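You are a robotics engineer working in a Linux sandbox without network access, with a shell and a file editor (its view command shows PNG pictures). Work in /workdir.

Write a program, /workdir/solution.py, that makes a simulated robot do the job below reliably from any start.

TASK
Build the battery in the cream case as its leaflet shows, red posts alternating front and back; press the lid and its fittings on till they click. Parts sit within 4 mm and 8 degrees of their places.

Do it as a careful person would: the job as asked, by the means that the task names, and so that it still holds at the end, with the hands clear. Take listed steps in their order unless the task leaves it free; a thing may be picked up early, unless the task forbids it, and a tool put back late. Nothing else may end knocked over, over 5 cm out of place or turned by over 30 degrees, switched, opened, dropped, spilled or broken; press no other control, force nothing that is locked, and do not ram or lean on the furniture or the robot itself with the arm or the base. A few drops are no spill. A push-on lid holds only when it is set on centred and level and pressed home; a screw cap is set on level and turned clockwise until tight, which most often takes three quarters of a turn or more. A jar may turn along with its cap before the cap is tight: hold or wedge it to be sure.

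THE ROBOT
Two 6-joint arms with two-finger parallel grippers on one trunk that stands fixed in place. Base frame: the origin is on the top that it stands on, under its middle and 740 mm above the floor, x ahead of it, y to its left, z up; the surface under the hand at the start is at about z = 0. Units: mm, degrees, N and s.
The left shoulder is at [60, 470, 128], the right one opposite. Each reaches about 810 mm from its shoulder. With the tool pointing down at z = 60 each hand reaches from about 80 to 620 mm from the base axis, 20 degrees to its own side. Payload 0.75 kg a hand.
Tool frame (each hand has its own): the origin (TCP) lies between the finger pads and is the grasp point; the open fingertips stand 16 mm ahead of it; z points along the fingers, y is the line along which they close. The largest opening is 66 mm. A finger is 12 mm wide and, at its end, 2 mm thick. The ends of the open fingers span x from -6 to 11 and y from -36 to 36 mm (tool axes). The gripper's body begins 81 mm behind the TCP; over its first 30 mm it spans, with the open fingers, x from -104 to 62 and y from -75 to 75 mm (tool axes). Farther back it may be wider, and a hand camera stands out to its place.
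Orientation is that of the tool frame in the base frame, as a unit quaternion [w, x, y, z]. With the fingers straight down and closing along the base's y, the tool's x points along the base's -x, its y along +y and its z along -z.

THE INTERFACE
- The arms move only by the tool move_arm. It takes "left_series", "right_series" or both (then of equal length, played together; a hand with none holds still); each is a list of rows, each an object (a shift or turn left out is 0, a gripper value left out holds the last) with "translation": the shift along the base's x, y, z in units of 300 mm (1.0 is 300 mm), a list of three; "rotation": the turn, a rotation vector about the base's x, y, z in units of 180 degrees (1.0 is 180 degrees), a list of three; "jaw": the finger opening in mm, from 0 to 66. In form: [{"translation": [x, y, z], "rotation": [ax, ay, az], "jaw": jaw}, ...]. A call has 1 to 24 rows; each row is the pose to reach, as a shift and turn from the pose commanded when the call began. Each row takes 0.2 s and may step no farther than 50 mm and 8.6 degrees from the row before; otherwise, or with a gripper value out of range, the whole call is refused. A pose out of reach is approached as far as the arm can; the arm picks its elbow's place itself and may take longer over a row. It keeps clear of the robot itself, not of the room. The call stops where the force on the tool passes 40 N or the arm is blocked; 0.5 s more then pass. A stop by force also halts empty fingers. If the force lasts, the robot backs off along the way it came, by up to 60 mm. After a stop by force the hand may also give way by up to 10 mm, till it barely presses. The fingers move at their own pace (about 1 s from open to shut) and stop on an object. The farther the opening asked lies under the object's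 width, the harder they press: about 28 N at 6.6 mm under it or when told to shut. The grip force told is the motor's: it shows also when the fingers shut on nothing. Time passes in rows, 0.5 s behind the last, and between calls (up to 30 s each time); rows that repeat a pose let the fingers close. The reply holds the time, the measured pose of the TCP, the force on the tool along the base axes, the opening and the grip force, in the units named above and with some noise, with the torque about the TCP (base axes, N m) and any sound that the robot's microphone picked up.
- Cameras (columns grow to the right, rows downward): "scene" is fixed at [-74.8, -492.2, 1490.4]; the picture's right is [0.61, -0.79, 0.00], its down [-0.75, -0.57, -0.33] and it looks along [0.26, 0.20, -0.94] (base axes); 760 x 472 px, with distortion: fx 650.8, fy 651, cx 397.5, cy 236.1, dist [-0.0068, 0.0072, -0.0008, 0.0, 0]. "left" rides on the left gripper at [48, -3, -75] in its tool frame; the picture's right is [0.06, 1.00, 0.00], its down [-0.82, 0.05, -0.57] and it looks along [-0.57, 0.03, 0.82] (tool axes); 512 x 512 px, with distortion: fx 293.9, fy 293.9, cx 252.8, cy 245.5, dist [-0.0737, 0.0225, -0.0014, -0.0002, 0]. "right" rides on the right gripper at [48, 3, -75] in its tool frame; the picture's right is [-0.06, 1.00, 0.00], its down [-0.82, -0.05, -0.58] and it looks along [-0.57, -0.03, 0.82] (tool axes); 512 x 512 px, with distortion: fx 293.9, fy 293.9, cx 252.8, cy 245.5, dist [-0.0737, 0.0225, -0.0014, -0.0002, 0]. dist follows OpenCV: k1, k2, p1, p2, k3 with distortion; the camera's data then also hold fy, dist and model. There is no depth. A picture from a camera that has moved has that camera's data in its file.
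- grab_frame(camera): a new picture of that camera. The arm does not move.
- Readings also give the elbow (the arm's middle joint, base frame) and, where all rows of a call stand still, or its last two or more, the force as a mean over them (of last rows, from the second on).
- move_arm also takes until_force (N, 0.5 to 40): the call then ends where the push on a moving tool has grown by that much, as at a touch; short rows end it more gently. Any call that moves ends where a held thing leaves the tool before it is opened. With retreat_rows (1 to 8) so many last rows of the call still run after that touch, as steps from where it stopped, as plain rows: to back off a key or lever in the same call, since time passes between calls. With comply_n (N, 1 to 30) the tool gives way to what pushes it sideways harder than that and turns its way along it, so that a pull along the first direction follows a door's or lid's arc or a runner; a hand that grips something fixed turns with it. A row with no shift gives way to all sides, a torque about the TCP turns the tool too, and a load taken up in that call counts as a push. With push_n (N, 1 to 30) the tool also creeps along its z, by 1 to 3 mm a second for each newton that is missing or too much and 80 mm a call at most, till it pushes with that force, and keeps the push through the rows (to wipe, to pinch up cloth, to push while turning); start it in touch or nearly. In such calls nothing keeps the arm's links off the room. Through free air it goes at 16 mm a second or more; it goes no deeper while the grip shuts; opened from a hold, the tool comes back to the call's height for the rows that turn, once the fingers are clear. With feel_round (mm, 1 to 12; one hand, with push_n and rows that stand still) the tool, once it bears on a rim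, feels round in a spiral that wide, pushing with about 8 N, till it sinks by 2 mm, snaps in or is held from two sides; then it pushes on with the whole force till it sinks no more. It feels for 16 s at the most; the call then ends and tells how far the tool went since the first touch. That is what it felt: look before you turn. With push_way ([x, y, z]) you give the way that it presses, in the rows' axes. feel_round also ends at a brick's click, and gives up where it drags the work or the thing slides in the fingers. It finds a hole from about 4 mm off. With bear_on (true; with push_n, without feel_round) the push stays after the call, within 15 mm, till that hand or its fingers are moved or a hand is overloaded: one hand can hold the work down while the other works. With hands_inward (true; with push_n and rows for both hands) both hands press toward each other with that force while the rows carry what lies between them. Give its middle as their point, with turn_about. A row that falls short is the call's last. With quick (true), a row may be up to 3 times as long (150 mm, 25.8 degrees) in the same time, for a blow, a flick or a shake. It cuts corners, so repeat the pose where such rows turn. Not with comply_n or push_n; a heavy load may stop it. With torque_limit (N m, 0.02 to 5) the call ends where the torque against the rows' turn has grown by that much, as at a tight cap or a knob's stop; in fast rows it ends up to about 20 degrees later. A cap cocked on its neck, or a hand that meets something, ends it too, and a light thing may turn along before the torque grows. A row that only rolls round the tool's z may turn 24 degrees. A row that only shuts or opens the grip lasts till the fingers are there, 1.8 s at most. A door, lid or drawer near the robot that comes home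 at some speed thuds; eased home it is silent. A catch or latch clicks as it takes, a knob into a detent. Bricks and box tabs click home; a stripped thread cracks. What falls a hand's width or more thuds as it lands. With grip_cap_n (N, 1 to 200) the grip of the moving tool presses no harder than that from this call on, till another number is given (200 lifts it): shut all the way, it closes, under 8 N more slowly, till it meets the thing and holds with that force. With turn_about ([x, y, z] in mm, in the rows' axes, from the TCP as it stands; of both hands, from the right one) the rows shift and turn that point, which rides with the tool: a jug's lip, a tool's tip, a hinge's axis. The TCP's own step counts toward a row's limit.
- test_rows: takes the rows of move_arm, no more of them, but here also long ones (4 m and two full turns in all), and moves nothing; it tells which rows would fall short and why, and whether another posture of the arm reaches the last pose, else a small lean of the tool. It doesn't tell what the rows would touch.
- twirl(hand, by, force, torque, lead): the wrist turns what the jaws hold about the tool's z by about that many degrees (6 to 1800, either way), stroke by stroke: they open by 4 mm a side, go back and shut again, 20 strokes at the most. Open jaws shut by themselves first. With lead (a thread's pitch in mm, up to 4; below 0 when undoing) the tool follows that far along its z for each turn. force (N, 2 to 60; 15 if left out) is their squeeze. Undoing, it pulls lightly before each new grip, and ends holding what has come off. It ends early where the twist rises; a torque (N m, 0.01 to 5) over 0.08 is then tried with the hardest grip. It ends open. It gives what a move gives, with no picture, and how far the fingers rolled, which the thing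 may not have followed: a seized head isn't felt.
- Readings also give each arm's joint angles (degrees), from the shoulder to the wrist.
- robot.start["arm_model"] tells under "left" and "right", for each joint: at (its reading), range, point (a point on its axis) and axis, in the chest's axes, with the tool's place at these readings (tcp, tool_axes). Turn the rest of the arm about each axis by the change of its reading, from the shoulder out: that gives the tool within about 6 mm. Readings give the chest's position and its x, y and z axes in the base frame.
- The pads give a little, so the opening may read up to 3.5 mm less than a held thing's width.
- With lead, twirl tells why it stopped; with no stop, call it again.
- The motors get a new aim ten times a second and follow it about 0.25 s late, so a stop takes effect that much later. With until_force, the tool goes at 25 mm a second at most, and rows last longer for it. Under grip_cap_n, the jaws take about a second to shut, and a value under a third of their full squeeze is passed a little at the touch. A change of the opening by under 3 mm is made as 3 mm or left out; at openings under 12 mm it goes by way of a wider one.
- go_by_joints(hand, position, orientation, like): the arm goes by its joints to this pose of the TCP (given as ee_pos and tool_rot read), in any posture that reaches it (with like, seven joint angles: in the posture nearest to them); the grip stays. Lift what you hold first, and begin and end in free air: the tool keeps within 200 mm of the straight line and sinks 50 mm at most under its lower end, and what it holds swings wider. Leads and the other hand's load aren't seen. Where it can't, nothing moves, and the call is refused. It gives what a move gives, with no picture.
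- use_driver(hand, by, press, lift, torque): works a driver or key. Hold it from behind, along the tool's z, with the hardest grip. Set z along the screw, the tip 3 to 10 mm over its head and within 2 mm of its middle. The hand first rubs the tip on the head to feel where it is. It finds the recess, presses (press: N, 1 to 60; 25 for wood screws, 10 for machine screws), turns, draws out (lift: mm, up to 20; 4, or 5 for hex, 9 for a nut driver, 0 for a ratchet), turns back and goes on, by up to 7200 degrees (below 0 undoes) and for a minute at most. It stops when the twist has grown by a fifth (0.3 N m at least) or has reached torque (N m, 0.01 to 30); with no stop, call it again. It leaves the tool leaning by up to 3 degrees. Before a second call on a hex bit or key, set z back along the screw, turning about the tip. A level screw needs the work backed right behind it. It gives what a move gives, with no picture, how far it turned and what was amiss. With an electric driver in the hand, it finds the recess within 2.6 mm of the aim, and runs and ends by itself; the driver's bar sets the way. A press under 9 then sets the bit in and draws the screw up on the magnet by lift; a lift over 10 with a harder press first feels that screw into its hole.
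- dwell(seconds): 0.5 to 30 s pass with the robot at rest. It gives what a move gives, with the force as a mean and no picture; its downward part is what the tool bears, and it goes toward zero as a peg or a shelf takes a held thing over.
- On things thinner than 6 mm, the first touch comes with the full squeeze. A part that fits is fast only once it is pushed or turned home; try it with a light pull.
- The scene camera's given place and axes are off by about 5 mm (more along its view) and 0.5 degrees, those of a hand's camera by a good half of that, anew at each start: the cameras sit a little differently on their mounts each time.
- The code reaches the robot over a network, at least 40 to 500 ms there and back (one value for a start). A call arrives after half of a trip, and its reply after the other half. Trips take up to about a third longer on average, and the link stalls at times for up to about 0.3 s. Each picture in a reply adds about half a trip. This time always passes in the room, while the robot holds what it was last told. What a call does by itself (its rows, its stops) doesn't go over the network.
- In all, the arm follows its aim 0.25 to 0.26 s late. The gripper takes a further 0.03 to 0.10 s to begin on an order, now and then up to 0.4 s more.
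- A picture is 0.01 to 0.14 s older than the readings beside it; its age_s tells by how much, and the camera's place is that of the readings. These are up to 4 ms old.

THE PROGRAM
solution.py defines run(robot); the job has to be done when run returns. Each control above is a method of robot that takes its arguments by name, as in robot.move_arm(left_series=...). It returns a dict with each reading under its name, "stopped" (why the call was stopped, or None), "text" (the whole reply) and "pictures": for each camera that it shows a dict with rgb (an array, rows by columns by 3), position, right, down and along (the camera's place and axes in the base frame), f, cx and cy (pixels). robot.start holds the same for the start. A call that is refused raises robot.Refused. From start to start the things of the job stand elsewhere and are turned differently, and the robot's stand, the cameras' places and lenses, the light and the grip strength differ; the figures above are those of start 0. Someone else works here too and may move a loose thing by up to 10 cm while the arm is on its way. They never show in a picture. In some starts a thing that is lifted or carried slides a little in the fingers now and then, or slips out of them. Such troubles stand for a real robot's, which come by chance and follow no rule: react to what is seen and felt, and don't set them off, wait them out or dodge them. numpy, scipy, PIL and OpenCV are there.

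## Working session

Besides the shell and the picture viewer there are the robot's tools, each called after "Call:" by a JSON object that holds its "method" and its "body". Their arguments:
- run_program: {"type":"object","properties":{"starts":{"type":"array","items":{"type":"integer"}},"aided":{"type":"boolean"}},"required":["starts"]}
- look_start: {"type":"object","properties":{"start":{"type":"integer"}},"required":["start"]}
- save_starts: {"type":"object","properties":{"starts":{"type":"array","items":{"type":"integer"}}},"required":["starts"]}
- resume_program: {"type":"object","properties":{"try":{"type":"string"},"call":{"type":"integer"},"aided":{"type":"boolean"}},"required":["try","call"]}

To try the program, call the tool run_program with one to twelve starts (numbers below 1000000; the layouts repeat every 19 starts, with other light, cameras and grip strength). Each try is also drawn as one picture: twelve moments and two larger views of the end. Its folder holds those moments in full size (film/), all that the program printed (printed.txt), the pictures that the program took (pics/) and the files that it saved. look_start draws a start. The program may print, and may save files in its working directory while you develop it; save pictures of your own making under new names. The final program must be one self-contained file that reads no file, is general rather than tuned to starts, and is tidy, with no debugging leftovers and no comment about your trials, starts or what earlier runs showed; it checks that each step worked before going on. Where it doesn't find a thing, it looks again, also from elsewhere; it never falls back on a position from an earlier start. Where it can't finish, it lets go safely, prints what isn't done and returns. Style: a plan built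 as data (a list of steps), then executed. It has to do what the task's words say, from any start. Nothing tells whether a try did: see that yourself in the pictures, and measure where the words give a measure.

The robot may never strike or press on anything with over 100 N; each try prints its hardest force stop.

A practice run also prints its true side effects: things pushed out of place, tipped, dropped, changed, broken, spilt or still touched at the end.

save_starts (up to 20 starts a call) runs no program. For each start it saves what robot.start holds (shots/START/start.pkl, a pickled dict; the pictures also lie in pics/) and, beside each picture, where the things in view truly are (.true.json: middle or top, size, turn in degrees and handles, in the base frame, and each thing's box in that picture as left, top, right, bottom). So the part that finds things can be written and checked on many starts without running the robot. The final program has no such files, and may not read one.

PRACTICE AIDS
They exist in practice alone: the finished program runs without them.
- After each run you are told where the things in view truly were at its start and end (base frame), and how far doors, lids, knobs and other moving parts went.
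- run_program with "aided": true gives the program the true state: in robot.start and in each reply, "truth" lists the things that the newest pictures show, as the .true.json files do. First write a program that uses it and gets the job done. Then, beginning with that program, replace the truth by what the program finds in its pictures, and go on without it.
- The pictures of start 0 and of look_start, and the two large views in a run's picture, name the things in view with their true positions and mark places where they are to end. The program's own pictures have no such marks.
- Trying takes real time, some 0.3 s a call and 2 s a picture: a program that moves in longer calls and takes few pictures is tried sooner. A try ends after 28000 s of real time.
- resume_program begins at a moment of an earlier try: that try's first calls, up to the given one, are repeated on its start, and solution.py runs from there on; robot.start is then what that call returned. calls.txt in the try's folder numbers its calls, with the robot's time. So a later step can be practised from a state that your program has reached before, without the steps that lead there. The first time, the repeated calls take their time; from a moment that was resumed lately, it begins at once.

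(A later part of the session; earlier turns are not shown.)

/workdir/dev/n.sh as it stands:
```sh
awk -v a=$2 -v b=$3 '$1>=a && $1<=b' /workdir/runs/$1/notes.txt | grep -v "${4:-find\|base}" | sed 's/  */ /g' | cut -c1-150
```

```bash
cd /workdir/dev; ./n.sh 043_start78 140 345 zzzz | head -90; ls ../runs/043_start78 | head -20
```

```text
 141 233 held 0.54 -> 0.64 [ 0.1 0.19 -0.11 -0.55 0.11 0.18]
 143 236 held 0.50 -> 0.66 [-0.03 0.06 0.1 -0.19 0.49 0.35]
 143 236 base 0.90 205 [-0.21 0.19 0.13 -0. 0.01 0.04]
 145 238 base 0.91 203 [ 0.04 -0.15 -0.03 0.01 0.03 -0.01]
 145 238 see 0.56 [ 0.09 -0.17 8.28 -0.32 0.02 0.08]
 147 242 held 0.51 -> 0.63 [-0.06 0.02 -0.01 -0.04 -0.46 -0.17]
 147 242 base 0.91 194 [-0.12 -0.1 0.02 0.01 0.02 -0.02]
 147 242 see 0.63 [-0.93 0.69 4.71 -0.64 0.55 0.16]
 149 246 base 0.91 197 [-0.07 0.14 -0.16 0. 0.03 0.01]
 149 246 see 0.63 [-0.75 0.53 5.31 -0.62 -0. -0.18]
 151 249 held 0.55 -> 0.63 [-0.01 -0. -0.02 0.01 -0.32 -0.24]
 151 249 base 0.91 198 [-0.15 0.12 0.07 0. 0.01 -0.03]
 151 249 see 0.63 [-0.75 -0.84 5.41 -0.97 0.27 0.13]
 153 253 held 0.52 -> 0.67 [-0.02 -0. 0.17 -0.21 0.56 0.32]
 153 253 base 0.90 187 [ 0.27 -0.18 0.19 0.01 0.02 0.03]
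 153 253 see 0.67 [ 1.02 -1.22 5.31 -1.11 -0.3 -0.2 ]
 155 257 held 0.54 -> 0.61 [-0.2 0.03 0.25 -0.03 0.51 -0.02]
 155 257 base 0.90 182 [-0.21 -0.1 -0.09 0.01 0.01 -0.01]
 155 257 see 0.61 [ 0.94 -0.4 5.04 -0.99 -0.86 -0.24]
 157 261 held 0.48 -> 0.59 [-0.18 0.01 0.24 -0.1 0.52 0.18]
 157 261 base 0.90 175 [ 0.13 0.25 0. -0. 0.01 0.01]
 157 261 see 0.59 [ 0.9 -1.96 3.66 -1.37 -0.73 -0.02]
 159 264 base 0.90 184 [-0.2 0.01 -0.07 0.01 0.01 -0.01]
 159 264 see 0.59 [ 0.88 -2.76 9.62 -1.5 0. 0.34]
 161 269 sunk 0.4 [-4.5, -3.9, 3.9]
 162 270 sunk 1.7 [-8.9, -7.3, 5.6]
 165 274 held 0.28 -> 0.55 [ 2.35 -0.28 -1.57 0.07 -7.05 -0.19]
 165 274 base 0.91 244 [-0.57 0.07 0.09 0.06 -0.02 0.01]
 168 281 anchor jump [-1.21 0.18 2.22 0.35 -0.03 0.08] 280.7
 170 282 base 0.67 204 [-6.02 11. -0.05 -0.02 0. 8.2 ]
 170 282 inspect 0.32 50 [ 0.16 -0.5 0.06 0.24 0.16 -0.11]
 172 285 base 0.60 209 [ 0.07 -0.18 -0.11 0.02 -0. -0.07]
 172 285 inspect 0.20 134 [ 0.14 -0.59 0.4 0.28 0.14 -0.13]
 174 289 base 0.78 408 [ 0.16 0.5 0.19 0.13 -0. 0.03]
 174 289 inspect 0.18 201 [-0.06 0.2 0.19 -0.13 0.02 -0.41]
 174 289 TROUBLE pack in cell 1 the pack slipped out of the fingers
 192 307 stock: lost lid 0.1600381918472968 1641
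 192 307 find lid 0.57 0.76 2025 [ 489.29 -123.2 -0.17 0.05 -0.09 -90.29]
 192 307 find pack 0.6 0.33 170 [385.3 84.86 -7.43 4.77 3.47 -82.16]
 192 307 find pack 0.3 0.26 485 [316.52 276.02 5.03 -0.04 -0.1 -14.54]
 192 307 find pack 0.41 0.27 140 [304.53 -69.31 -8.89 0.02 -0.03 51.2 ]
 192 307 find pack 0.51 0.28 488 [382.6 83.65 -3.97 4.45 -1.24 -43.26]
 192 307 find pack 0.39 0.31 191 [ 306.82 -62.92 -3.58 7.23 4.77 -129.63]
 192 307 find pack 0.37 0.18 454 [272.34 -23.34 -3.33 0.04 0.05 58.82]
 192 307 find pack 0.4 0.26 175 [305.32 -63.64 -8.91 0.02 -0.03 64.43]
 192 307 find pack 0.37 0.27 134 [284.8 -52.55 -8.41 0.01 -0.02 59.21]
 192 307 find pack 0.36 0.17 511 [ 301.85 -47.01 0.65 -0. -0.01 -123.39]
 192 307 find pack 0.35 0.27 167 [ 275.64 -42.86 -6.44 0.03 0.03 -124.13]
 192 307 find pack 0.36 0.23 610 [391.5 81.02 11.44 0.05 0.06 103.33]
 192 307 find pack 0.35 0.19 459 [ 276.61 -23.75 -5.47 -0.01 -0.07 -119.5 ]
 192 307 find pack 0.43 0.35 1007 [ 499.48 321.68 5.28 9.26 5.47 -176.65]
 192 307 find pack 0.36 0.26 60 [263.29 -35.89 -9.42 -0. -0.02 60.04]
 192 307 find pack 0.34 0.29 123 [ 260.28 -33.98 -8.54 0.05 0.03 -130.42]
 192 307 find pack 0.32 0.31 173 [242.86 -15.74 -10.27 0.59 -6.03 53.96]
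 192 307 find pack 0.63 0.56 581 [ 364.16 -106.61 6.99 11.96 65.59 -16.48]
 192 307 find pack 0.62 0.46 560 [ 360.9 -108.52 14.18 11.58 71.06 -14.16]
 192 307 find pack 0.57 0.24 571 [394.71 -67.47 18.59 87.47 -58.77 85.75]
 192 307 find pack 0.57 0.38 592 [ 361.09 -110.73 16.48 9.84 74.92 -11.42]
 192 307 find pack 0.56 0.26 877 [407.68 -75.4 11.8 61.83 -61.31 70.74]
 192 307 find pack 0.51 0.29 775 [375.51 -88.92 15.73 84.35 -38.11 105.33]
 192 307 find pack 0.48 0.29 783 [406.07 -78.99 13.33 46.92 -50.69 76.28]
 192 307 find pack 0.47 0.28 465 [345.76 274.71 3.83 0.43 -26.75 -0.92]
 192 307 find pack 0.45 0.3 248 [263.04 311.66 1.31 -0.44 26.83 -20.85]
 192 307 find pack 0.45 0.4 231 [385.7 74.09 16.31 -65.51 77.39 65.41]
 192 307 find pack 0.43 0.26 767 [ 367.67 -142.92 41.94 70.09 69.12 70.74]
 192 307 find pack 0.41 0.24 390 [284.37 348.94 -0.86 18.09 54.48 -46.79]
 192 307 relay pack [372.65 60.43 9.28 0.24 0.29 -89.22] left 58 170 [168. 8. 0. -0. -0. -90.]
 196 342 confirm pack 0.65 174 0.66 175 [-1.76 0.11 -0.9 -0.13 -0.24 -0.67]
 198 344 confirm pack 0.7 350 0.78 174 [-0.39 -0.33 -0.48 -0. 0.34 -0.13]
 206 353 confirm pack 0.73 155 0.72 155 [ 0.62 -0.09 0.21 -0. -0.29 0.06]
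 209 357 held 0.46 -> 0.66 [-0.19 -0.58 0. -0.04 0.06 -0.11]
 209 357 landing False [168. 8. 0. -0. -0. -90.]
 211 360 landing False [168. 8. 0. -0. -0. -90.]
 212 363 TROUBLE pack in cell 1 something is in the way of the pack
 214 366 anchor jump [ 7.76 -1.09 21.07 0.74 3.13 -0.9 ] 365.5
 214 366 landing False [372.32 61.96 8.12 -0.01 0.25 -89.97]
 216 368 held 0.29 -> 0.63 [-8.47 -0.03 1.5 -0.16 26.87 -0.05]
 216 368 landing False [372.32 61.96 8.12 -0.01 0.25 -89.97]
 219 372 held 0.64 -> 0.71 [ 0.23 -0. 0.02 0.01 -0.13 0.04]
 223 377 confirm pack 0.73 130 0.73 130 [-0.45 1. 0.1 0.29 0.21 0.3 ]
 225 377 relay pack [ 55.4 159.51 -0.25 0.14 0.14 -176.87] left 58 180 [ 152. 8. 0. -0. -0. -120.]
 228 385 confirm pack 0.72 175 0.72 175 [ 0.33 0.33 0.62 0.05 0.11 -0.05]
 230 387 confirm pack 0.73 348 0.74 172 [ 0.09 0.01 -0.46 0.12 0.05 0.12]
 234 391 confirm pack 0.71 158 0.71 158 [ 0.18 -0.06 0.16 -0.04 -0.06 -0.07]
 237 395 held 0.68 -> 0.73 [-0.27 -0.14 -0.04 0. 0.07 -0.22]
 238 395 landing False [ 152. 8. 0. -0. -0. -120.]
 242 405 landing False [ 152. 8. 0. -0. -0. -120.]
 249 414 confirm pack 0.68 176 0.68 176 [-1.06 0.31 0.24 0.11 0.21 -0.22]
 250 414 direct [ 153.02 9.29 -0. 0.26 0.14 -119.86] 1.4 170
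 254 423 confirm pack 0.7 181 0.71 181 [ 1.06 0.33 -1.08 0.1 -0.5 -0.21]
calls.txt
ck00.pkl
ck01.pkl
ck02.pkl
ck03.pkl
ck04.pkl
ck05.pkl
ck06.pkl
ck07.pkl
ck08.pkl
ck09.pkl
ck10.pkl
ck11.pkl
ck12.pkl
ck13.pkl
ckend.pkl
film
film.png
log.pkl
notes.txt
```

```bash
cd /workdir/dev; cat parts/p6_* parts/p6a* parts/p8*
```

```text
# ---------------------------------------------------------------- what lies on the bench

class Part:
    """A thing of the job: its pose, unless it is lost, and what it is fitted to."""

    def __init__(self, kind):
        self.kind, self.T, self.lost = kind, None, True
        self.on, self.seat = None, None
        self.tried = []

    @property
    def shape(self):
        return KINDS[self.kind].shape

    @property
    def solid(self):
        return self.shape, self.T, KINDS[self.kind].span

    @property
    def on_face(self):
        return self.kind == 'pack' and abs(self.T[2, 0]) > .37

    @property
    def middle(self):
        return apply(self.T, KINDS[self.kind].middle)


class Bench:
    """The two arms and all that is known to stand on the bench."""

    def __init__(self, robot, kinds):
        self.left, self.right = Arm(robot, 'left'), Arm(robot, 'right')
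        self.parts = [Part(kind) for kind in ['case'] + kinds]
        self.case, self.lid = self.parts[0], self.parts[1 + kinds.index('lid')]
        self.tape, self.spots, self.strays = np.inf, np.zeros((0, 3)), []
        self.enclose(place(y=self.right.wall), [(-900, 900, 520)])

    def other(self, arm):
        return self.left if arm is self.right else self.right

    def loose(self, kind=None):
        return [part for part in self.parts if part.on is None and kind in (None, part.kind)]

    def missing(self, kind=None):
        return [part for part in self.loose(kind) if part.lost]

    def base(self, step):
        return self.lid if step.on == 'lid' else self.case

    def known(self, but=None):
        return [part for part in self.parts if not part.lost and part is not but]

    def enclose(self, wall, boards):
        """Notes what is fixed: the table, the robot's mast and feet, the wall, and the leaflets, which lean back."""
        table, side, leaflets, lean = Shape(), Shape(), Shape(), np.radians(24)
        table.box(-900, 900, -900, 900, -100, 0)
        table.cylinder(0, 0, 55, 0, 600)
        for x, y, _ in SHOULDER.values():
            table.cylinder(x, y, 100, 0, 20)
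            table.cylinder(x, y, 70, 0, 170)
        side.box(-900, 900, -300, 0, 0, 900)
        for y0, y1, x in boards:
            leaflets.box(x * np.cos(lean), x + 200, y0, y1, 0, x * np.sin(lean) + 330)
        self.fixtures = [(table, np.eye(4), 2e3), (side, wall, 2e3), (leaflets, pose(ry(lean)), 2e3)]
        self.right.wall = apply(wall, [(-100, 0, 0), (60, 0, 0)])[:, 1].max()

    def measure(self, chart):
        """Takes from a chart of the whole bench where the mat ends, the tape that bounds this workplace, and bare spots."""
        seen = chart.count(COLOURS, 0) + .01
        mat = cv2.morphologyEx(np.uint8(chart.count(('mat',), 0) / seen > .2), cv2.MORPH_OPEN, np.ones((4, 4)))
        x, y = chart.floor[0, :, 0], chart.floor[:, 0, 1]
        ends = y[mat.argmax(0)]
        near, far = (np.median(ends[abs(x - at) < 80]) for at in (260, 440))
        slope = np.clip((far - near) / 180, -.08, .08)
        feet = np.maximum(x[-1 - mat[:, ::-1].argmax(1)], 500)
        feet = cv2.morphologyEx(cv2.medianBlur(np.float32(feet), 5), cv2.MORPH_CLOSE, np.ones((91, 1)))
        feet = feet.ravel()[:len(y) // 10 * 10].reshape(-1, 10).min(1) // 6 * 6
        cuts = np.r_[0, np.nonzero(np.diff(feet))[0] + 1, len(feet)]
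        self.enclose(place(260, near, 0, np.degrees(slope)), [(y[10 * i], y[10 * j - 1] + 2, feet[i]) for i, j in zip(cuts, cuts[1:])])
        stripe = (chart.count(('yellow',), 0) / seen > .5).mean(1) * (y > 100)
        self.tape = y[stripe.argmax()] if stripe.max() > .15 else np.inf
        for part in self.known():
            if abs(part.T[2, 3]) < 3:
                mat |= chart.covered([part.solid], 24 if part in (self.case, self.lid) else 12)
        clear = np.minimum(cv2.distanceTransform(mat, cv2.DIST_L2, 3) * chart.CELL, x + 20)
        self.spots = np.dstack([chart.floor[..., :2], clear])[::8, ::8].reshape(-1, 3)

    def note_strays(self, chart):
        """Takes from a chart the small things of the next workplace that stand near a fallen pack."""
        fallen = [part.solid for part in self.known() if part.on_face]
        own = np.any([chart.covered([part.solid for part in self.known()], 2, height) for height in (10, 22, 34, 46)], 0)
        free = chart.covered(fallen, 110) & ~own & (chart.floor[..., 1] > self.tape + 12)
        self.strays = chart.strays(free) if free.any() else []

    def is_bare(self, points):
        """Whether there is only mat, or a known part, under all of these points."""
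        return (np.linalg.norm(points[:, None, :2] - self.spots[:, :2], axis=2) < self.spots[:, 2]).any(1).all()

    def obstacles(self, but=None):
        return self.fixtures + [part.solid for part in self.known(but)] + self.strays

    def is_taken(self, kind, T):
        """Whether a part at T would lie within another."""
        core = apply(T, KINDS[kind].middle + .6 * (KINDS[kind].points - KINDS[kind].middle))
        return any((other.shape.distance(apply(inv(other.T), core)) < 0).mean() > .15 for other in self.known())

    def neighbours(self, T, views, but=None):
        """The parts that may hide a thing at T in these views."""
        eyes = np.array([view.T[:3, 3] for view in views])
        rays = (eyes[:, None] + np.linspace(.4, 1, 8)[:, None] * (T[:3, 3] - eyes)[:, None]).reshape(-1, 3)
        return [(other.shape, other.T) for other in self.known(but) if np.linalg.norm((rays - other.T[:3, 3])[:, :2], axis=1).min() < 110]

    def put(self, part, T):
        """Notes a part's pose, and that of all that is fitted to it."""
        part.T, part.lost = twist(untwist(T)), False
        for other in self.parts:
            if other.on is part:
                self.put(other, part.T @ other.seat)

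    def claim(self, kind, T):
        """Gives a lost part of this kind that pose. False where none is lost or the place is taken."""
        if not self.missing(kind) or self.is_taken(kind, T):
            return False
        self.put(self.missing(kind)[0], T)
        return True

    def ground(self):
        """Takes no part to lie lower than the table."""
        for part in self.known(self.case):
            part.T = shifted(part.T, z=-min(apply(part.T, KINDS[part.kind].points)[:, 2].min() + .3, 0))

    def lose(self, part):
        part.lost = True
        for other in self.parts:
            if other.on is part:
                self.lose(other)

    def fit(self, part, T, views, mm, good=.5):
        """The part's best pose within about that many millimetres of T."""
        kind, fallen = KINDS[part.kind], tilt_of(T) > 20
        height, rock = (mm, .7 * mm) if part.kind == 'pack' else (.3, 2) if fallen and kind.round else (.6, .5)
        world = carried(spread((mm, mm, height), (rock, rock, 1.5 * mm)), pose(T[:3, :3].T, kind.middle))
        free = np.diag([1, 1, 1, 1, 1, not kind.round])
        others = self.neighbours(T, views, part)
        fit = locate(views, part.shape, T, free @ world @ free + spread(.01, .01), others, good + .15 * fallen,
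                     widths=(6, 4, 3, 2, 1.5, 1, 1)[2 * (mm < 4):])
        if part.kind == 'pack' and tilt_of(fit.T) < 6:
            level = place(*apply(fit.T, (0, 0, 85)) - (0, 0, 85), yaw_of(fit.T))
            level = refine(views, part.shape, level, spread(2, (.3, .3, 2)), others)
            return level if level.score > fit.score - .05 else fit
        return fit

    def likeness(self, part, T, views):
        """The share of a part's edges that is found at T in pictures from afar, which need not quite agree."""
        fits = [refine([view], part.shape, T, spread(1.5, .01), self.neighbours(T, views, part), widths=(2, 1.5, 1)) for view in views]
        return sum(fit.score * fit.count for fit in fits) / max(sum(fit.count for fit in fits), 150)

    def confirm(self, part, views, mm):
        """Notes where exactly these pictures show a part; the last of them has to show it by itself.
        False where its place is out of their sight."""
        kind, fit = KINDS[part.kind], self.fit(part, part.T, views, mm)
        if fit.count < 15:
            return False
        if kind.small and (fit.score < .5 or len(part.tried) > 1):
            poses = [place(*apply(fit.T, kind.middle)[:2], 0, yaw) @ rest for rest in [UPRIGHT] + kind.falls
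                     for yaw in range(0, 360, 360 if kind.round and abs(rest[2, 2]) > .9 else 30)]
            other = max((self.fit(part, T, views, 4, -1) for T in poses if T[:3, 2] @ fit.T[:3, 2] < .5), key=lambda other: other.evidence)
            note('  otherwise', part.kind, round(fit.score, 2), fit.count, round(other.score, 2), other.count, round(tilt_of(other.T)))
            if other.score > .55 and other.evidence > fit.evidence + .12 * other.count:
                self.put(part, other.T)
                raise Trouble('the %s has fallen over' % part.kind)
        last = refine(views[-1:], part.shape, fit.T, spread(.7, .1), self.neighbours(fit.T, views, part), widths=(1.5, 1))
        note('confirm', part.kind, round(fit.score, 2), fit.count, round(last.score, 2), last.count, tw(inv(part.T) @ fit.T))
        if fit.score < (.38 if mm > 2 else .3) or (last.count > 30 and last.score < .28):
            self.lose(part)
            raise Trouble('the %s is not where it was' % part.kind)
        self.put(part, fit.T)
        return True


# ---------------------------------------------------------------- finding things in pictures

def level_grid(x0, x1, y0, y1, z, cell):
    """Points of a level plane; rows run along y, columns along x."""
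    x, y = np.meshgrid(np.arange(x0, x1, cell), np.arange(y0, y1, cell))
    return np.stack([x, y, 0 * x + z], -1).astype(np.float32)


def rim_template(yaw, scale, cell):
    half = int(104 / cell)
    x, y, _ = np.moveaxis(level_grid(-half * cell, (half + 1) * cell, -half * cell, (half + 1) * cell, 0, cell) @ rz(np.radians(yaw)), -1, 0) / scale
    across = np.minimum(abs(abs(x)[..., None] - (0, 28, 56, 84)).min(2), abs(abs(y) - 39.5))
    outside = np.maximum(abs(x) - 84, abs(y) - 39.5).clip(0)
    lines = np.exp(-.5 * (np.maximum(across, outside) / 3) ** 2)
    near = outside < 8
    lines = (lines - lines[near].mean()) * near
    return (lines / abs(lines).sum()).astype(np.float32)


def find_case(view, cell=2.5):
    """The open case in one picture, by the bright lines of its rim; either end may be taken for +."""
    x, y, _ = view.on_level([(253, 140)], 92)[0]
    grid = level_grid(x - 260, x + 260, y - 260, y + 260, 92, cell)
    pixels = view.pixels(grid)
    white = np.log(sample(cv2.GaussianBlur(view.rgb.min(2), (0, 0), .8), pixels) + 20)
    ridges = cv2.morphologyEx(white, cv2.MORPH_TOPHAT, cv2.getStructuringElement(cv2.MORPH_ELLIPSE, (5, 5)))
    ridges = (ridges / (ridges + .15) * view.shows(pixels)).astype(np.float32)
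    peaks = []
    for yaw in range(0, 180, 4):
        for scale in (.95, 1, 1.05):
            match = cv2.filter2D(ridges, -1, rim_template(yaw, scale, cell), borderType=cv2.BORDER_CONSTANT)
            peaks.append((match.max(), match.argmax(), yaw, scale))
    best, tried = Fit(np.eye(4), None, 0, 0), []
    doubt = carried(spread((2.5, 2.5, 6), (3, 3, 1.5)), place(z=92))
    for _, index, yaw, scale in sorted(peaks, reverse=True):
        rim = view.T[:3, 3] + (grid.reshape(-1, 3)[index] - view.T[:3, 3]) / scale
        if best.score > .7 or len(tried) == 4:
            break
        if all(np.linalg.norm(rim - other) > 14 for other in tried):
            tried.append(rim)
            fit = locate([view], KINDS['case'].shape, place(*rim - (0, 0, 92), yaw), doubt, good=.72)
            for fit in [fit] + [refine([view], KINDS['case'].shape, fit.T @ place(x), doubt) for x in (-28, 28)]:
                best = fit if fit.evidence > best.evidence and fit.count > 150 else best
    return best


def sight_case(view, guess):
    """The open case near a guess or anywhere else in the picture. A fit that is off by one cell also looks fair."""
    shape, doubt = KINDS['case'].shape, carried(spread(3, 1.2), place(z=92))
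    fit = locate([view], shape, guess, doubt, good=.7, searches=1)
    fit = max([fit] + [refine([view], shape, fit.T @ place(x), doubt) for x in (-28, 28)], key=lambda fit: fit.evidence)
    if fit.score < .78:
        fit = max(fit, find_case(view), key=lambda fit: fit.evidence)
    return fit if fit.T[:3, 0] @ guess[:3, 0] > 0 else Fit(fit.T @ place(yaw=180), fit.covariance, fit.score, fit.count)


def label_side(views, T):
    """Above 0 where the case's blue label and red + are on the side -y of T, below 0 where they are on the other."""
    def patch(xs, zs):
        return np.array([(x, -40.8, z) for x in xs for z in zs])
    patches = patch(range(-40, 41, 5), (24, 30, 36, 57)), patch((-76, -62), (60, 74)), patch(range(-40, 41, 10), (64, 84))
    evidence = 0
    for way, face in ((1, T), (-1, T @ place(yaw=180))):
        found = []
        for view in views:
            eye, pixels = apply(inv(face), view.T[:3, 3]), [view.pixels(apply(face, points)) for points in patches]
            if -eye[1] - 41 > .2 * np.linalg.norm(eye) and view.shows(np.vstack(pixels)).all():
                label, plus, plain = (np.log(sample(view.rgb, at) + 10).mean(0) for at in pixels)
                found.append((label - plain) @ BLUE + (plus - plain) @ RED)
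        if found:
            evidence += way * (max(found) - .18)
    return evidence


# Each colour as its lead in green and in blue over the mat's, in logarithms of the camera's values.
SHADES = {'mat': [(0, 0)], 'wood': [(-.05, -.5), (-.03, -.25)], 'cream': [(-.04, -.045)], 'lead': [(-.065, .055)], 'dark': [],
          'red': [(-.46, -.72), (-.3, -.42)], 'yellow': [(.3, -.85), (.17, -.55)], 'blue': [(-.11, .62), (-.1, .42)],
          'green': [(.3, .13), (.19, .08)]}
COLOURS = list(SHADES)


def chroma(view):
    logs = np.log(cv2.GaussianBlur(view.rgb.astype(np.float32), (0, 0), 1.) + 4)
    return logs @ np.float32([GREEN, BLUE, BRIGHT * .577]).T


def mat_colour(views):
    """The commonest colour of the bench, in the pictures of one camera."""
    grid, found = level_grid(100, 500, -560, 400, 0, 8).reshape(-1, 3), []
    for view in views:
        pixels = view.pixels(grid)
        found.append(sample(chroma(view), pixels)[view.shows(pixels), :2])
    counts, green, blue = np.histogram2d(*np.vstack(found).T, bins=120, range=((-.3, .3), (-.3, .3)))
    i, j = np.unravel_index(cv2.GaussianBlur(counts, (0, 0), 2).argmax(), counts.shape)
    return np.array([green[i], blue[j]]) + .0025


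def colour_labels(view, mat):
    """The index in COLOURS of each pixel; one more than the last where the fingers are."""
    values = chroma(view) - np.float32([*mat, 0])
    shades = [(index, shade) for index, name in enumerate(COLOURS) for shade in SHADES[name]]
    nearest = np.argmin([(values[..., 0] - g) ** 2 + (values[..., 1] - b) ** 2 for _, (g, b) in shades], 0)
    labels = np.uint8([index for index, _ in shades])[nearest]
< truncated lines 286-345 >
...p.linalg.norm(self.floor - self.floor[cell], axis=2) < radius[cell]] = 0
        return found

    def candidates(self, kind, rests, free):
        """The poses on the free floor, best first, in which a part would fill cells of its colours, with others around."""
        share, red = self.share(kind.colours) * free, self.share(('red',))
        return heapq.merge(*(self.places(kind, rest, free, share, red) for rest in rests), key=lambda option: -option[0])

    def places(self, kind, rest, free, share, red):
        rng, span = np.random.default_rng(0), np.abs(apply(rest, kind.points)).max(0) + 14
        points = rng.uniform(-1, 1, (9000, 3)) * span
        points[:, 2] = (abs(points[:, 2]) // self.LAYER + .5) * self.LAYER
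        points = points[(points[:, 2] > rest[2, 3] * (rest[2, 2] > .9)) & (points[:, 2] < 112)]
        depth = kind.shape.distance(apply(inv(rest), points))
        inside, around = points[(depth < -1) & (depth > -9)], points[(depth > 3) & (depth < 11)]

        def merit(spots, samples):
            def mean(volume, points):
                c, s = np.cos(np.radians(spots[:, 2:])), np.sin(np.radians(spots[:, 2:]))
                x, y, z = points.T
                return volume[self.cells(spots[:, :1] + c * x - s * y, spots[:, 1:2] + s * x + c * y, z)].mean(1)
            mark = 0 if kind.mark is None else .4 * (mean(red, apply(rest, kind.mark + np.outer((-5, 0, 5), (1, 0, 0)))) - .5)
            return mean(share, inside[:samples]) - mean(share, around[:samples]) + mark

        stride = 1 + int(span[:2].max() / 45)
        level = share[self.cells(0, 0, apply(rest, kind.middle)[2])[0]]
        rows, columns = np.nonzero(((level > .45) & (cv2.blur(level, (int(span[:2].max() * 1.2),) * 2) < level - .12))[::stride, ::stride])
        seeds = np.c_[columns, rows] * stride * self.CELL + self.origin[:2]
        period = 1 if kind.round and rest[2, 2] ** 2 > .9 else 360 // len(kind.turns) if rest[2, 2] > .9 else 360
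        yaws = np.arange(0, period, 9)
        scores = np.array([merit(np.c_[seeds, np.full(len(seeds), yaw)], 60) for yaw in yaws])
        while True:
            scores[:, ~free[rows * stride, columns * stride]] = -1
            if not scores.size or scores.max() < .2:
                return
            turn, seed = np.unravel_index(scores.argmax(), scores.shape)
            first = spot = np.r_[seeds[seed], yaws[turn]]
            for scatter in (1, 1, .5, .25):
                spots = spot + rng.standard_normal((120, 3)) * scatter * (2 * stride, 2 * stride, 8 * (period > 1))
                values = merit(spots, 400)
                spot = spots[np.argsort(-values)[:5]].mean(0)
            yield values.max(), place(spot[0], spot[1], 0, spot[2]) @ rest
            for x, y, yaw in (first, spot):
                alike = abs((yaws - yaw + period / 2) % period - period / 2) < 30
                scores[np.ix_(alike, np.hypot(*(seeds - (x, y)).T) < .55 * span[:2].min())] = -1

    def best_views(self, kind, T, count=6, within=1500):
        """The nearest pictures that hold most of a part."""
        points = apply(T, kind.points[::3])
        ranks = [np.linalg.norm(view.T[:3, 3] - points.mean(0)) / (view.shows(view.pixels(points)).mean() + .01) ** 2 for view in self.views]
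        return [self.views[i] for i in np.argsort(ranks)[:count][::-1] if ranks[i] < within]


# ---------------------------------------------------------------- looking round

SIGHT = np.array([-np.sin(.19), 0, np.cos(.19)])  # in the tool's frame, the middle of the view past the fingers
LOOK_HEIGHT = 185


class Scout(Hands):
    """Finds the case, calibrates the arms on it and finds the loose parts."""

    def __init__(self, bench):
        super().__init__(bench)
        self.mats, self.rounds = {}, 0

    def viewpoint(self, arm, point, distance, R):
        """The tool's pose, with the axes R, from which its camera has a point in the clear; None where it is unsafe."""
        T = pose(R, point - R @ (distance * SIGHT + arm.model.eye[:3, 3]))
        if strain(arm, T) < 1.2 and apply(T, OPEN_HAND[:, :3])[:, 2].min() > LOOK_HEIGHT - 16:
            if room(OPEN_HAND, T, self.bench.fixtures).min() > 19:
                return T
        return None

    def looks(self, arm, poses):
        """A picture from each of these poses to which there is a free way."""
        for T in poses:
            try:
                self.travel(arm, T, 66)
            except Trouble:
                self.rise(arm)
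            else:
                yield arm.look()

    def survey_poses(self, arm, near=None):
        """Poses that show an arm's half of the bench, or what is near a point, in rows that fan out from its
        shoulder. The rows lie otherwise in each round."""
        poses, azimuths = [], range(-18, 110, 20) if arm.hand == 'right' else range(-30, -100, -22)
        for i, azimuth in enumerate(np.array(azimuths) + (7 * self.rounds + 10) % 20 - 10):
            for radius, lean in ((215, -24), (290, -6), (375, 2), (450, 14), (520, 28))[::(-1) ** i]:
                x, y, _ = SHOULDER[arm.hand] + rz(np.radians(azimuth)) @ (radius, 0, 0)
                T = pose(pointing(azimuth, lean), (x, y, 225))
                if strain(arm, T) < 2 and room(OPEN_HAND, T, self.bench.fixtures).min() > 19:
                    if near is None or np.linalg.norm((apply(T, (0, 0, 200)) - near)[:2]) < 210:
                        poses.append(T)
        return poses

    def seek_case(self):
        """Looks over the middle of the bench, then everywhere, till a picture shows the open case."""
        arm, case = self.bench.right, self.bench.case
        elsewhere = sorted(self.survey_poses(arm), key=lambda T: abs(T[1, 3] + 200) + abs(T[0, 3] - 230))
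        for view in self.looks(arm, [pose(pointing(55, -4), (235, -215, 290))] + elsewhere):
            fit = find_case(view)
            if fit.score > .68:
                return self.bench.put(case, place(*apply(fit.T, (0, 0, 92))[:2], 0, yaw_of(fit.T)))
        raise Trouble('the case is not to be seen')

    def telling_poses(self, arm, distances, count):
        """The poses from which the case tells most about an arm's errors, in a short round."""
        options, T = [], self.bench.case.T
        for yaw, lean, roll, distance in itertools.product(range(-165 + 11 * self.rounds % 30, 180, 30), (-18, 0, 20, 40, 55), (-22, 0, 22), distances):
            tool = self.viewpoint(arm, apply(T, (0, 0, 92)), distance, pointing(yaw, lean) @ rx(np.radians(roll)))
            if tool is not None:
                J = np.c_[arm.model.sensitivity(arm.model.joints(tool), T), -np.eye(6)[:, [0, 1, 5]]]
                options.append((tool, J, spread(.3 * (distance / 200) ** 2, .15 * distance / 200)))
        covariance, chosen = np.diag(np.r_[np.zeros(42), 25, 25, .01]), []
        covariance[:42, :42] = arm.model.covariance
        while options and len(chosen) < count:
            tool, J, noise = options.pop(int(np.argmax([np.linalg.slogdet(J @ covariance @ J.T + noise)[1] - np.linalg.slogdet(noise)[1]
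                                                        for _, J, noise in options])))
            covariance = covariance - covariance @ J.T @ np.linalg.solve(J @ covariance @ J.T + noise, J @ covariance)
            chosen.append(tool)
        tour, q = [], arm.q
        while chosen:
            tour.append(chosen.pop(int(np.argmin([abs(arm.model.joints(tool) - q).max() for tool in chosen]))))
            q = arm.model.joints(tour[-1])
        return tour

    def calibrate(self, arm, doubt, distances, count):
        """Fits an arm's errors to many views of the case, and gives those views; none where they disagree."""
        case, guess, sightings, views, agreed = self.bench.case, self.bench.case.T, {}, [], set()
        arm.model.forget()
        prior = arm.model.errors, arm.model.covariance

        def sight(view):
            view.T = arm.model.tool(view.q) @ arm.model.eye
            fit = sight_case(view, case.T)
            if fit.score < .6 or fit.count < 100:
                return agreed
            fit = refine([view], case.shape, fit.T, carried(spread(20, 10), place(z=92)), widths=(1, 1))
            seen = inv(view.T) @ fit.T
            sightings[view] = view.q, seen, .3 * fit.covariance + carried(spread(.2, .05), inv(seen))
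            case.T, misfits = arm.model.solve(prior, sightings.values(), guess, doubt)
            note('  sighting', round(fit.score, 2), misfits.round(0))
            return {view for view, misfit in zip(sightings, misfits) if misfit < 150}

        for view in self.looks(arm, self.telling_poses(arm, distances, count)):
            views.append(view)
            agreed = sight(view)
            if len(views) > 5 and agreed.isdisjoint(views[-4:]):
                break
        for view in views:
            if view not in agreed:
                agreed = sight(view)
        if len(agreed) < .65 * count:
            arm.model.forget()
            self.rounds += 1
            return []
        return views

    def case_stayed(self):
        """Whether the case is where it was; if not, it is found anew."""
        before = self.bench.case.T
        self.seek_case()
        return min(np.linalg.norm(apply(inv(before) @ self.bench.case.T @ place(yaw=turn), (80, 0, 0)) - (80, 0, 0)) for turn in (0, 180)) < 3

    def read_label(self, views):
        """Turns the case's frame so that its label is at the front, if need be after a look at both long sides."""
        arm, case = self.bench.right, self.bench.case
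        for side in (-1, 1):
            if abs(label_side(views, case.T)) < .3:
                face, outward = apply(case.T, (0, 41 * side, 55)), side * case.T[:3, 1]
                tools = [self.viewpoint(arm, face, distance, pointing(yaw, lean))
                         for yaw in range(-180, 180, 20) for lean in (-30, -15, 0, 15, 30) for distance in (250, 320)]
                tools = sorted((T for T in tools if T is not None), key=lambda T: outward @ T[:3, :3] @ SIGHT)
                views = views + list(self.looks(arm, tools[:4:3]))
        note('label', label_side(views, case.T))
        if label_side(views, case.T) < 0:
            case.T = case.T @ place(yaw=180)

    def prepare(self):
        left, right = self.bench.left, self.bench.right
        for arm in (left, right):
            arm.anchor(HOME[arm.hand])
        views = {}
        for _ in range(4):
            if not views.get(right):
                self.seek_case()
                views[right] = self.calibrate(right, spread((30, 30, .01), (.01, .01, 15)), (190, 250), 12)
            if views[right]:
                views[left] = self.calibrate(left, spread(.05, .02), (250, 320, 400, 480), 10)
                views[left] += self.looks(left, self.survey_poses(left) if views[left] else ())
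                if not self.case_stayed():
                    views[right] = views[left] = []
                if views[left]:
                    break
        else:
            raise Trouble('the arms could not be calibrated on the case')
        views = views[right] + views[left] + list(self.looks(right, self.survey_poses(right)))
        for view in views:
            model = (left if view.hand == 'left' else right).model
            view.T = model.tool(view.q) @ model.eye
        self.mats = {hand: mat_colour([view for view in views if view.hand == hand]) for hand in SHOULDER}
        self.read_label(views)
        self.take_stock(views, True)

    def look_round(self, near=None):
        """Takes stock anew near a point, or of the whole bench."""
        self.rounds += 1
        arms = [self.bench.left] * bool(near is None or near[1] > 0) + [self.bench.right]
        views = [view for arm in arms for view in self.looks(arm, self.survey_poses(arm, near))]
        self.take_stock(views, near is None)

    def find_lost(self):
        """Looks for what is lost: where it last was, then all over the bench."""
        for part in self.bench.missing():
            if part.lost and part.T is not None:
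                self.look_round(part.T[:3, 3])
        for _ in range(2):
            if self.bench.missing():
                self.look_round()

    def take_stock(self, views, whole):
        """Checks the loose parts that these pictures show, and looks in them for those that are lost."""
        bench, chart = self.bench, Chart(views, self.mats)
        if whole:
            bench.measure(chart)
        for part in bench.known():
            showing = chart.best_views(KINDS[part.kind], part.T, within=520)
            if part.on is None and len(showing) > 2:
                fit = bench.fit(part, part.T, showing, 2)
                if bench.likeness(part, fit.T, showing) > .42:
                    bench.put(part, fit.T)
                elif fit.count > 140:
                    note('stock: lost', part.kind, fit.score, fit.count)
                    bench.lose(part)
        finds = [find for fallen in (False, True) for name in KINDS if bench.missing(name) for find in self.find(chart, name, fallen)]
        for _, name, T in sorted(finds, key=lambda find: -find[0]):
            bench.claim(name, T)
        if whole:
            bench.measure(chart)
        bench.note_strays(chart)

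    def find(self, chart, name, fallen):
        """Looks where the chart and the pictures' edges agree on a lost part of this kind. Plain finds are noted
        at once; doubtful ones are given with their merit, to be weighed against each other."""
        bench, kind = self.bench, KINDS[name]
        free = ~chart.covered(bench.obstacles(), 2) & (chart.floor[..., 0] > -10) & (chart.floor[..., 1] < bench.tape + 150 * (name == 'pack'))
        options = chart.candidates(kind, kind.falls if fallen else [UPRIGHT], free)
        for filled, T in itertools.islice(options, 2 * len(bench.missing(name)) + 14 + 8 * kind.small):
            part, views = bench.missing(name)[0], chart.best_views(kind, T)
            if name == 'case' and T[:3, 0] @ part.T[:3, 0] < 0:
                T = T @ place(yaw=180)
            if views and not bench.is_taken(name, T):
                fits, last = [], part.T
                for twin in [UPRIGHT] + [twin for twin in kind.twins if tilt_of(T @ twin) < 120]:
                    bench.put(part, T @ twin)
                    fits.append(bench.fit(part, part.T, views, 6, .72 if name == 'case' else .58))
                bench.lose(part)
                T, part.T = max(fits, key=lambda fit: fit.evidence).T, last
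                merit = bench.likeness(part, T, views) + .35 * filled
                note('   find', name, round(filled, 2), round(merit - .35 * filled, 2), fits[0].count, tw(T))
                if merit - .08 * fallen > .84 and bench.claim(name, T):
                    free &= ~chart.covered([part.solid], 2)
                    if not bench.missing(name):
                        return
                elif merit > .69:
                    yield merit - .08 * fallen, name, T
```

```bash
cd /workdir/dev; cat show.py; ls ../runs/043_start78 | grep rgb | head -3; python3 show.py 043_start78 143 151 159 163 165 170 172 174
```

```text
"""show.py RUN call call ... : pictures with the believed parts drawn"""
from lab import *
from rec import load as _l
def views(run):
    L=load('/workdir/runs/'+run+'/log.pkl'); R=load('/workdir/runs/'+run+'/views.pkl') if 0 else []
    with open('/workdir/runs/'+run+'/views.pkl','rb') as f:
        while True:
            try: R.append(pickle.load(f))
            except Exception: break
    first=[i for i,(n,k,r) in enumerate(L) if n=='grab_frame' and k['camera']!='scene'][0]; off=R[0][0]-first; out={}
    for n,h,T,eye,w,m,parts in R:
        r=L[n-off][2]; p=r['pictures'][h]; v=View(p,T); v.mask_fingers(eye,w,m); v.hand=h; v.parts=parts; v.truth=r.get('truth'); v.eye=eye; v.picture=p; out[n]=v
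    return out
if __name__=='__main__':
    V=views(sys.argv[1]); ims=[]; k=float(os.environ.get('K',1)); plain=os.environ.get('PLAIN')
    for c in map(int,sys.argv[2:]):
        n=min(V,key=lambda n:abs(n-c)); v=V[n]
        items=[(KINDS[kd].shape,T) for kd,T,lost,on,held in v.parts if T is not None and not lost and np.linalg.norm(T[:3,3]-v.T[:3,3])<420]
        im=draw(v,items,k,crop=False) if items and not plain else cv2.resize(np.array(v.rgb),None,fx=k,fy=k)
        im=np.ascontiguousarray(im); cv2.putText(im,str(n),(5,20),0,.7,(255,0,0),2); ims.append(im)
    per=int(os.environ.get('PER',3)); save(vcat([hcat(ims[i:i+per]) for i in range(0,len(ims),per)]))
rgb00.bin
rgb01.bin
rgb02.bin
```

```bash
cd /workdir/dev; cat parts/p3*
```

```text
# ---------------------------------------------------------------- moving an arm

LIGHT = np.array([1, 0, 0, 1, 1, 1], bool)  # the joints that bear little weight
SHAKE = np.radians([.6, -.6, .5, -.5, .4, -.4, .3, -.3, .2, -.2, 0])


class Trouble(Exception):
    """A step did not go as meant."""


class Arm:
    """One arm, moved between true poses. Its aim leads the joints by their sag and their friction."""

    def __init__(self, robot, hand):
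        self.robot, self.hand = robot, hand
        self.model = Calibration(hand, robot.start)
        self.trim, self.shaken = np.zeros(6), np.zeros(6, bool)
        self.load, self.squeeze = 0., 200
        self.wall = -565
        self.clicks = 0
        self.note(robot.start)
        self.aim, self.adrift = self.q, True

    def note(self, reply):
        self.reply = reply
        self.q = backward(self.hand, read_pose(reply, self.hand))
        self.width = reply[self.hand + '_width']
        self.listen(reply)

    def listen(self, reply):
        """Counts the catches that were heard to take, less those that let go again."""
        heard = str(reply.get('heard'))
        self.clicks += heard.count('snap') + heard.count('click') - heard.count('pop')

    @property
    def tool(self):
        return self.model.tool(self.q)

    def elbow_room(self, q):
        """How far the upper arm's corner, which swings out behind the shoulder, keeps from the wall at the right."""
        return SHOULDER[self.hand][1] + 300 * np.sin(q[1]) * np.sin(q[0]) - 45 - self.wall

    def anchor(self, T):
        """Goes to a pose by the robot's own planner, after which the commanded pose is known."""
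        turn = Rotation.from_matrix(T[:3, :3]).as_quat()[[3, 0, 1, 2]]
        self.note(self.robot.go_by_joints(hand=self.hand, position=T[:3, 3].tolist(), orientation=turn.tolist()))
        self.aim, self.adrift = backward(self.hand, T), False

    def levers(self, q, point):
        """How a point that rides with the tool shifts, and how the tool turns, with each joint."""
        tool, frames = self.model.chain(q)
        axes = np.array([F[:3, k] for F, k in zip(frames, AXES)])
        return np.c_[np.cross(axes, apply(tool, point) - np.array(frames)[:6, :3, 3]), axes].T

    def play(self, q):
        """Middle and half width of the band in which each joint comes to rest beside its aim."""
        fore = abs(np.sin(q[1] + q[2]))
        shoulder = .1 + (.58 + .34 * self.load) * abs(np.sin(q[1] + .2) + fore)
        elbow = .1 + (.36 + .4 * self.load) * fore
        roll, pitch = -self.levers(q, (0, 0, 0))[2, 3:5] / HAND_LENGTH * np.add((.45, .2), .72 * self.load)
        return (np.radians([.05, shoulder, elbow, roll - .03, pitch - .08, 0]) + self.trim,
                np.radians([.14, .12 + .55 * shoulder, .15 + .42 * elbow, .17, .22, .25]))

    def rows(self, aims):
        origin = forward(self.hand, self.aim)
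        return [{'translation': ((T[:3, 3] - origin[:3, 3]) / 300).tolist(),
                 'rotation': (Rotation.from_matrix(T[:3, :3] @ origin[:3, :3].T).as_rotvec() / np.pi).tolist()}
                for T in (forward(self.hand, aim) for aim in aims)]

    def send(self, aims, jaw=None, **options):
        """One call. False where it was stopped or fell short; after that the aim is only a guess."""
        rows = self.rows(aims)
        if jaw is not None:
            rows = [dict(row, jaw=float(np.clip(jaw, 0, 66))) for row in rows]
        self.note(self.robot.move_arm(**{self.hand + '_series': rows}, **options))
        done = not self.reply['stopped'] and 'out of reach' not in self.reply['text']
        self.aim = aims[-1]
        if not done:
            self.aim, self.adrift = self.q - (0 if 'measured one' in self.reply['text'] else self.play(self.q)[0]), True
        return done

    def allows(self, path):
        """Whether the robot would follow these joint angles without meeting itself."""
        picks = np.unique(np.linspace(0, len(path) - 1, 24).round().astype(int))
        try:
            reply = self.robot.test_rows(**{self.hand + '_series': self.rows([path[i] for i in picks])})
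        except self.robot.Refused:
            return True
        return 'would fall short' not in reply['text']

    def split(self, a, b, mm=36, degrees=7.):
        """Even steps from one set of joint angles to another, none too long for a row. An outstretched arm goes
        slowly, or its friction would be taken for a push."""
        count = 1
        while True:
            path = [a + (b - a) * i / count for i in range(count + 1)]
            poses = [forward(self.hand, q) for q in path]
            worst = np.max([np.divide(apart(A, B), (mm, degrees)) for A, B in zip(poses, poses[1:])])
            pace = np.clip((np.degrees(min(a[2], b[2])) - 30 - 14 * self.load) / 4, 2.5 - self.load, 12)
            worst = max(worst, (np.degrees(abs(b - a)) / (12, pace * (2 - self.load), pace, 12, 12, 12)).max() / count)
            if worst <= 1:
                return path[1:]
            count = int(count * worst) + 1

    def straight(self, A, B, step=30):
        distance, angle = apart(A, B)
        count = int(max(distance / step, angle / 6)) + 1
        return [self.model.joints(between(A, B, (i + 1) / count)) for i in range(count)]

    def follow(self, path, jaw=None, free=True):
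        """Runs through a list of joint angles. In free air it learns how far the joints now sag."""
        start = last = self.q
        way, aims, self.shaken = np.zeros(6), [self.aim], np.zeros(6, bool)
        for q in path:
            moves = abs(q - last) > np.radians(.15)
            way, last = np.where(moves, np.sign(q - last), way), np.where(moves, q, last)
            sag, band = self.play(q)
            aims += self.split(aims[-1], q - sag + way * band, 48, 8.3)
        for first in range(1, len(aims), 21):
            if not self.send(aims[first:first + 21], jaw):
                return False
        if free:
            self.learn(way * ((self.q - start) * way > np.radians(.8)))
        return True

    def learn(self, way):
        if self.adrift:
            return
        sag, band = self.play(self.q)
        lag = self.q - self.aim - sag
        self.trim = self.trim + ~LIGHT * np.where(way != 0, .5 * (lag + way * band), lag - lag.clip(-band, band))

    def line(self, T, step=30, free=True):
        return self.follow(self.straight(self.tool, T, step), free=free)

    def nudge(self, turn, free=True, shake=False):
        """Turns some joints a little, their play taken up first; the others are left without strain.
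        Those to shake swing about their aim, ever less, and so come to rest right on it."""
        sag, band = self.play(self.q)
        way, pull = np.sign(turn), self.aim + sag - self.q
        pull = np.where(way == 0, pull.clip(-.5 * band, .5 * band), way * np.maximum(pull * way, .9 * band))
        aim = self.q - sag + np.where(shake, 0, pull) + turn
        done = self.send(self.split(self.aim, aim, 10) + [aim + swing * shake for swing in SHAKE if np.any(shake)])
        if free and not done:
            raise Trouble('the %s hand has met something' % self.hand)
        if free:
            self.learn(way * (np.arange(6) == 2))

    def sink(self, point, mm):
        """Lowers a point that rides with the tool by the shoulder alone."""
        self.nudge(-np.eye(6)[1] * mm / self.levers(self.q, point)[2, 1], free=False)

    def correct(self, T, point, above=0., within=1., span=30., finely=False):
        """One correction toward a pose, judged at a point that rides with the tool and a span around it. With above,
        the point is to stay that much higher, where the shoulder alone can lower it. True where none was needed.
        Elbow and forearm make no small turns well, so the wrist makes up for them."""
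        self.trim = self.trim + .7 * self.shaken * (self.q - self.aim - self.play(self.q)[0])
        low = self.q.copy()
        for _ in range(3):
            tool, J = self.model.tool(low), self.levers(low, point)
            miss = np.r_[apply(T, point) - apply(tool, point), untwist(T @ inv(tool))[3:]]
            low[1] += miss[2] / J[2, 1]
        if np.linalg.norm(miss[:3]) > 30 or np.linalg.norm(miss[3:]) > .3:
            raise Trouble('the %s hand is far from where it should be' % self.hand)
        turn, shake = np.zeros(6), LIGHT & finely & (not self.shaken.any())
        if np.linalg.norm(miss * (1, 1, 0, 0, 0, span)) > within or np.degrees(np.linalg.norm(miss[3:5])) > 1.5 or shake.any():
            used = abs(np.linalg.solve(J, miss)) >= np.radians([0, 0, .8 * np.cos(low[3]) ** 2, .5, 0, 0])
            weights = np.array([1, 1, 1, 10, 10, 100])
            turn[used] = np.linalg.lstsq(weights[:, None] * J[:, used], weights * miss, rcond=None)[0]
            matters = abs(turn) * np.linalg.norm(J.T * (1, 1, 1, 40, 40, span), axis=1) > .4 * within
            shake |= LIGHT & finely & matters
            turn[LIGHT & ~matters & ~shake] = 0
        turn[1] += low[1] - self.q[1] + above / J[2, 1]
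        if abs(turn[1] * J[2, 1]) < .8 + min(.25 * above, 2):
            turn[1] = 0
        if turn.any():
            self.shaken = shake if shake.any() else self.shaken & (turn == 0)
            self.nudge(turn, shake=shake)
        return not turn.any()

    def settle(self, T, point=(0, 0, 0), within=1.2, rounds=4):
        return any(self.correct(T, point, 0, within) for _ in range(rounds))

    def press(self, point):
        """Pushes straight down ever harder, each joint by its share so that the tool does not tilt, till
        something clicks; then eases off."""
        aim, felt, clicks = self.q - self.play(self.q)[0], 0, self.clicks
        for force in (12, 19, 25, 29, 32, 35):
            aim = aim - SOFTNESS * self.levers(self.q, point)[2] / 1000 * np.clip(force - felt, 0, 12)
            tool = self.tool #dev
            done = self.send(self.split(self.aim, aim, 8) + [aim])
            felt = self.reply[self.hand + '_wrist_force'][2]
            note('   press', force, self.reply[self.hand + '_wrist_force'], tw(inv(tool) @ self.tool), self.clicks)
            if self.clicks > clicks or not done:
                break
        self.send(self.split(self.aim, .4 * self.aim + .6 * (self.q - self.play(self.q)[0])))

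    def jaws(self, width, force=200):
        self.send([self.aim] * 2, width, **({} if force == self.squeeze else {'grip_cap_n': force}))
        self.squeeze = force
        return self.width

    def look(self, margin=4):
        """A new picture of this arm's camera, with the fingers masked."""
        reply = self.robot.grab_frame(camera=self.hand)
        picture = reply['pictures'][self.hand]
        self.listen(reply)
        self.q = backward(self.hand, camera_pose(picture) @ inv(self.model.mount))
        view = View(picture, self.tool @ self.model.eye)
        view.mask_fingers(self.model.eye, self.width, margin)
        view.q, view.hand = self.q, self.hand
        return view
```

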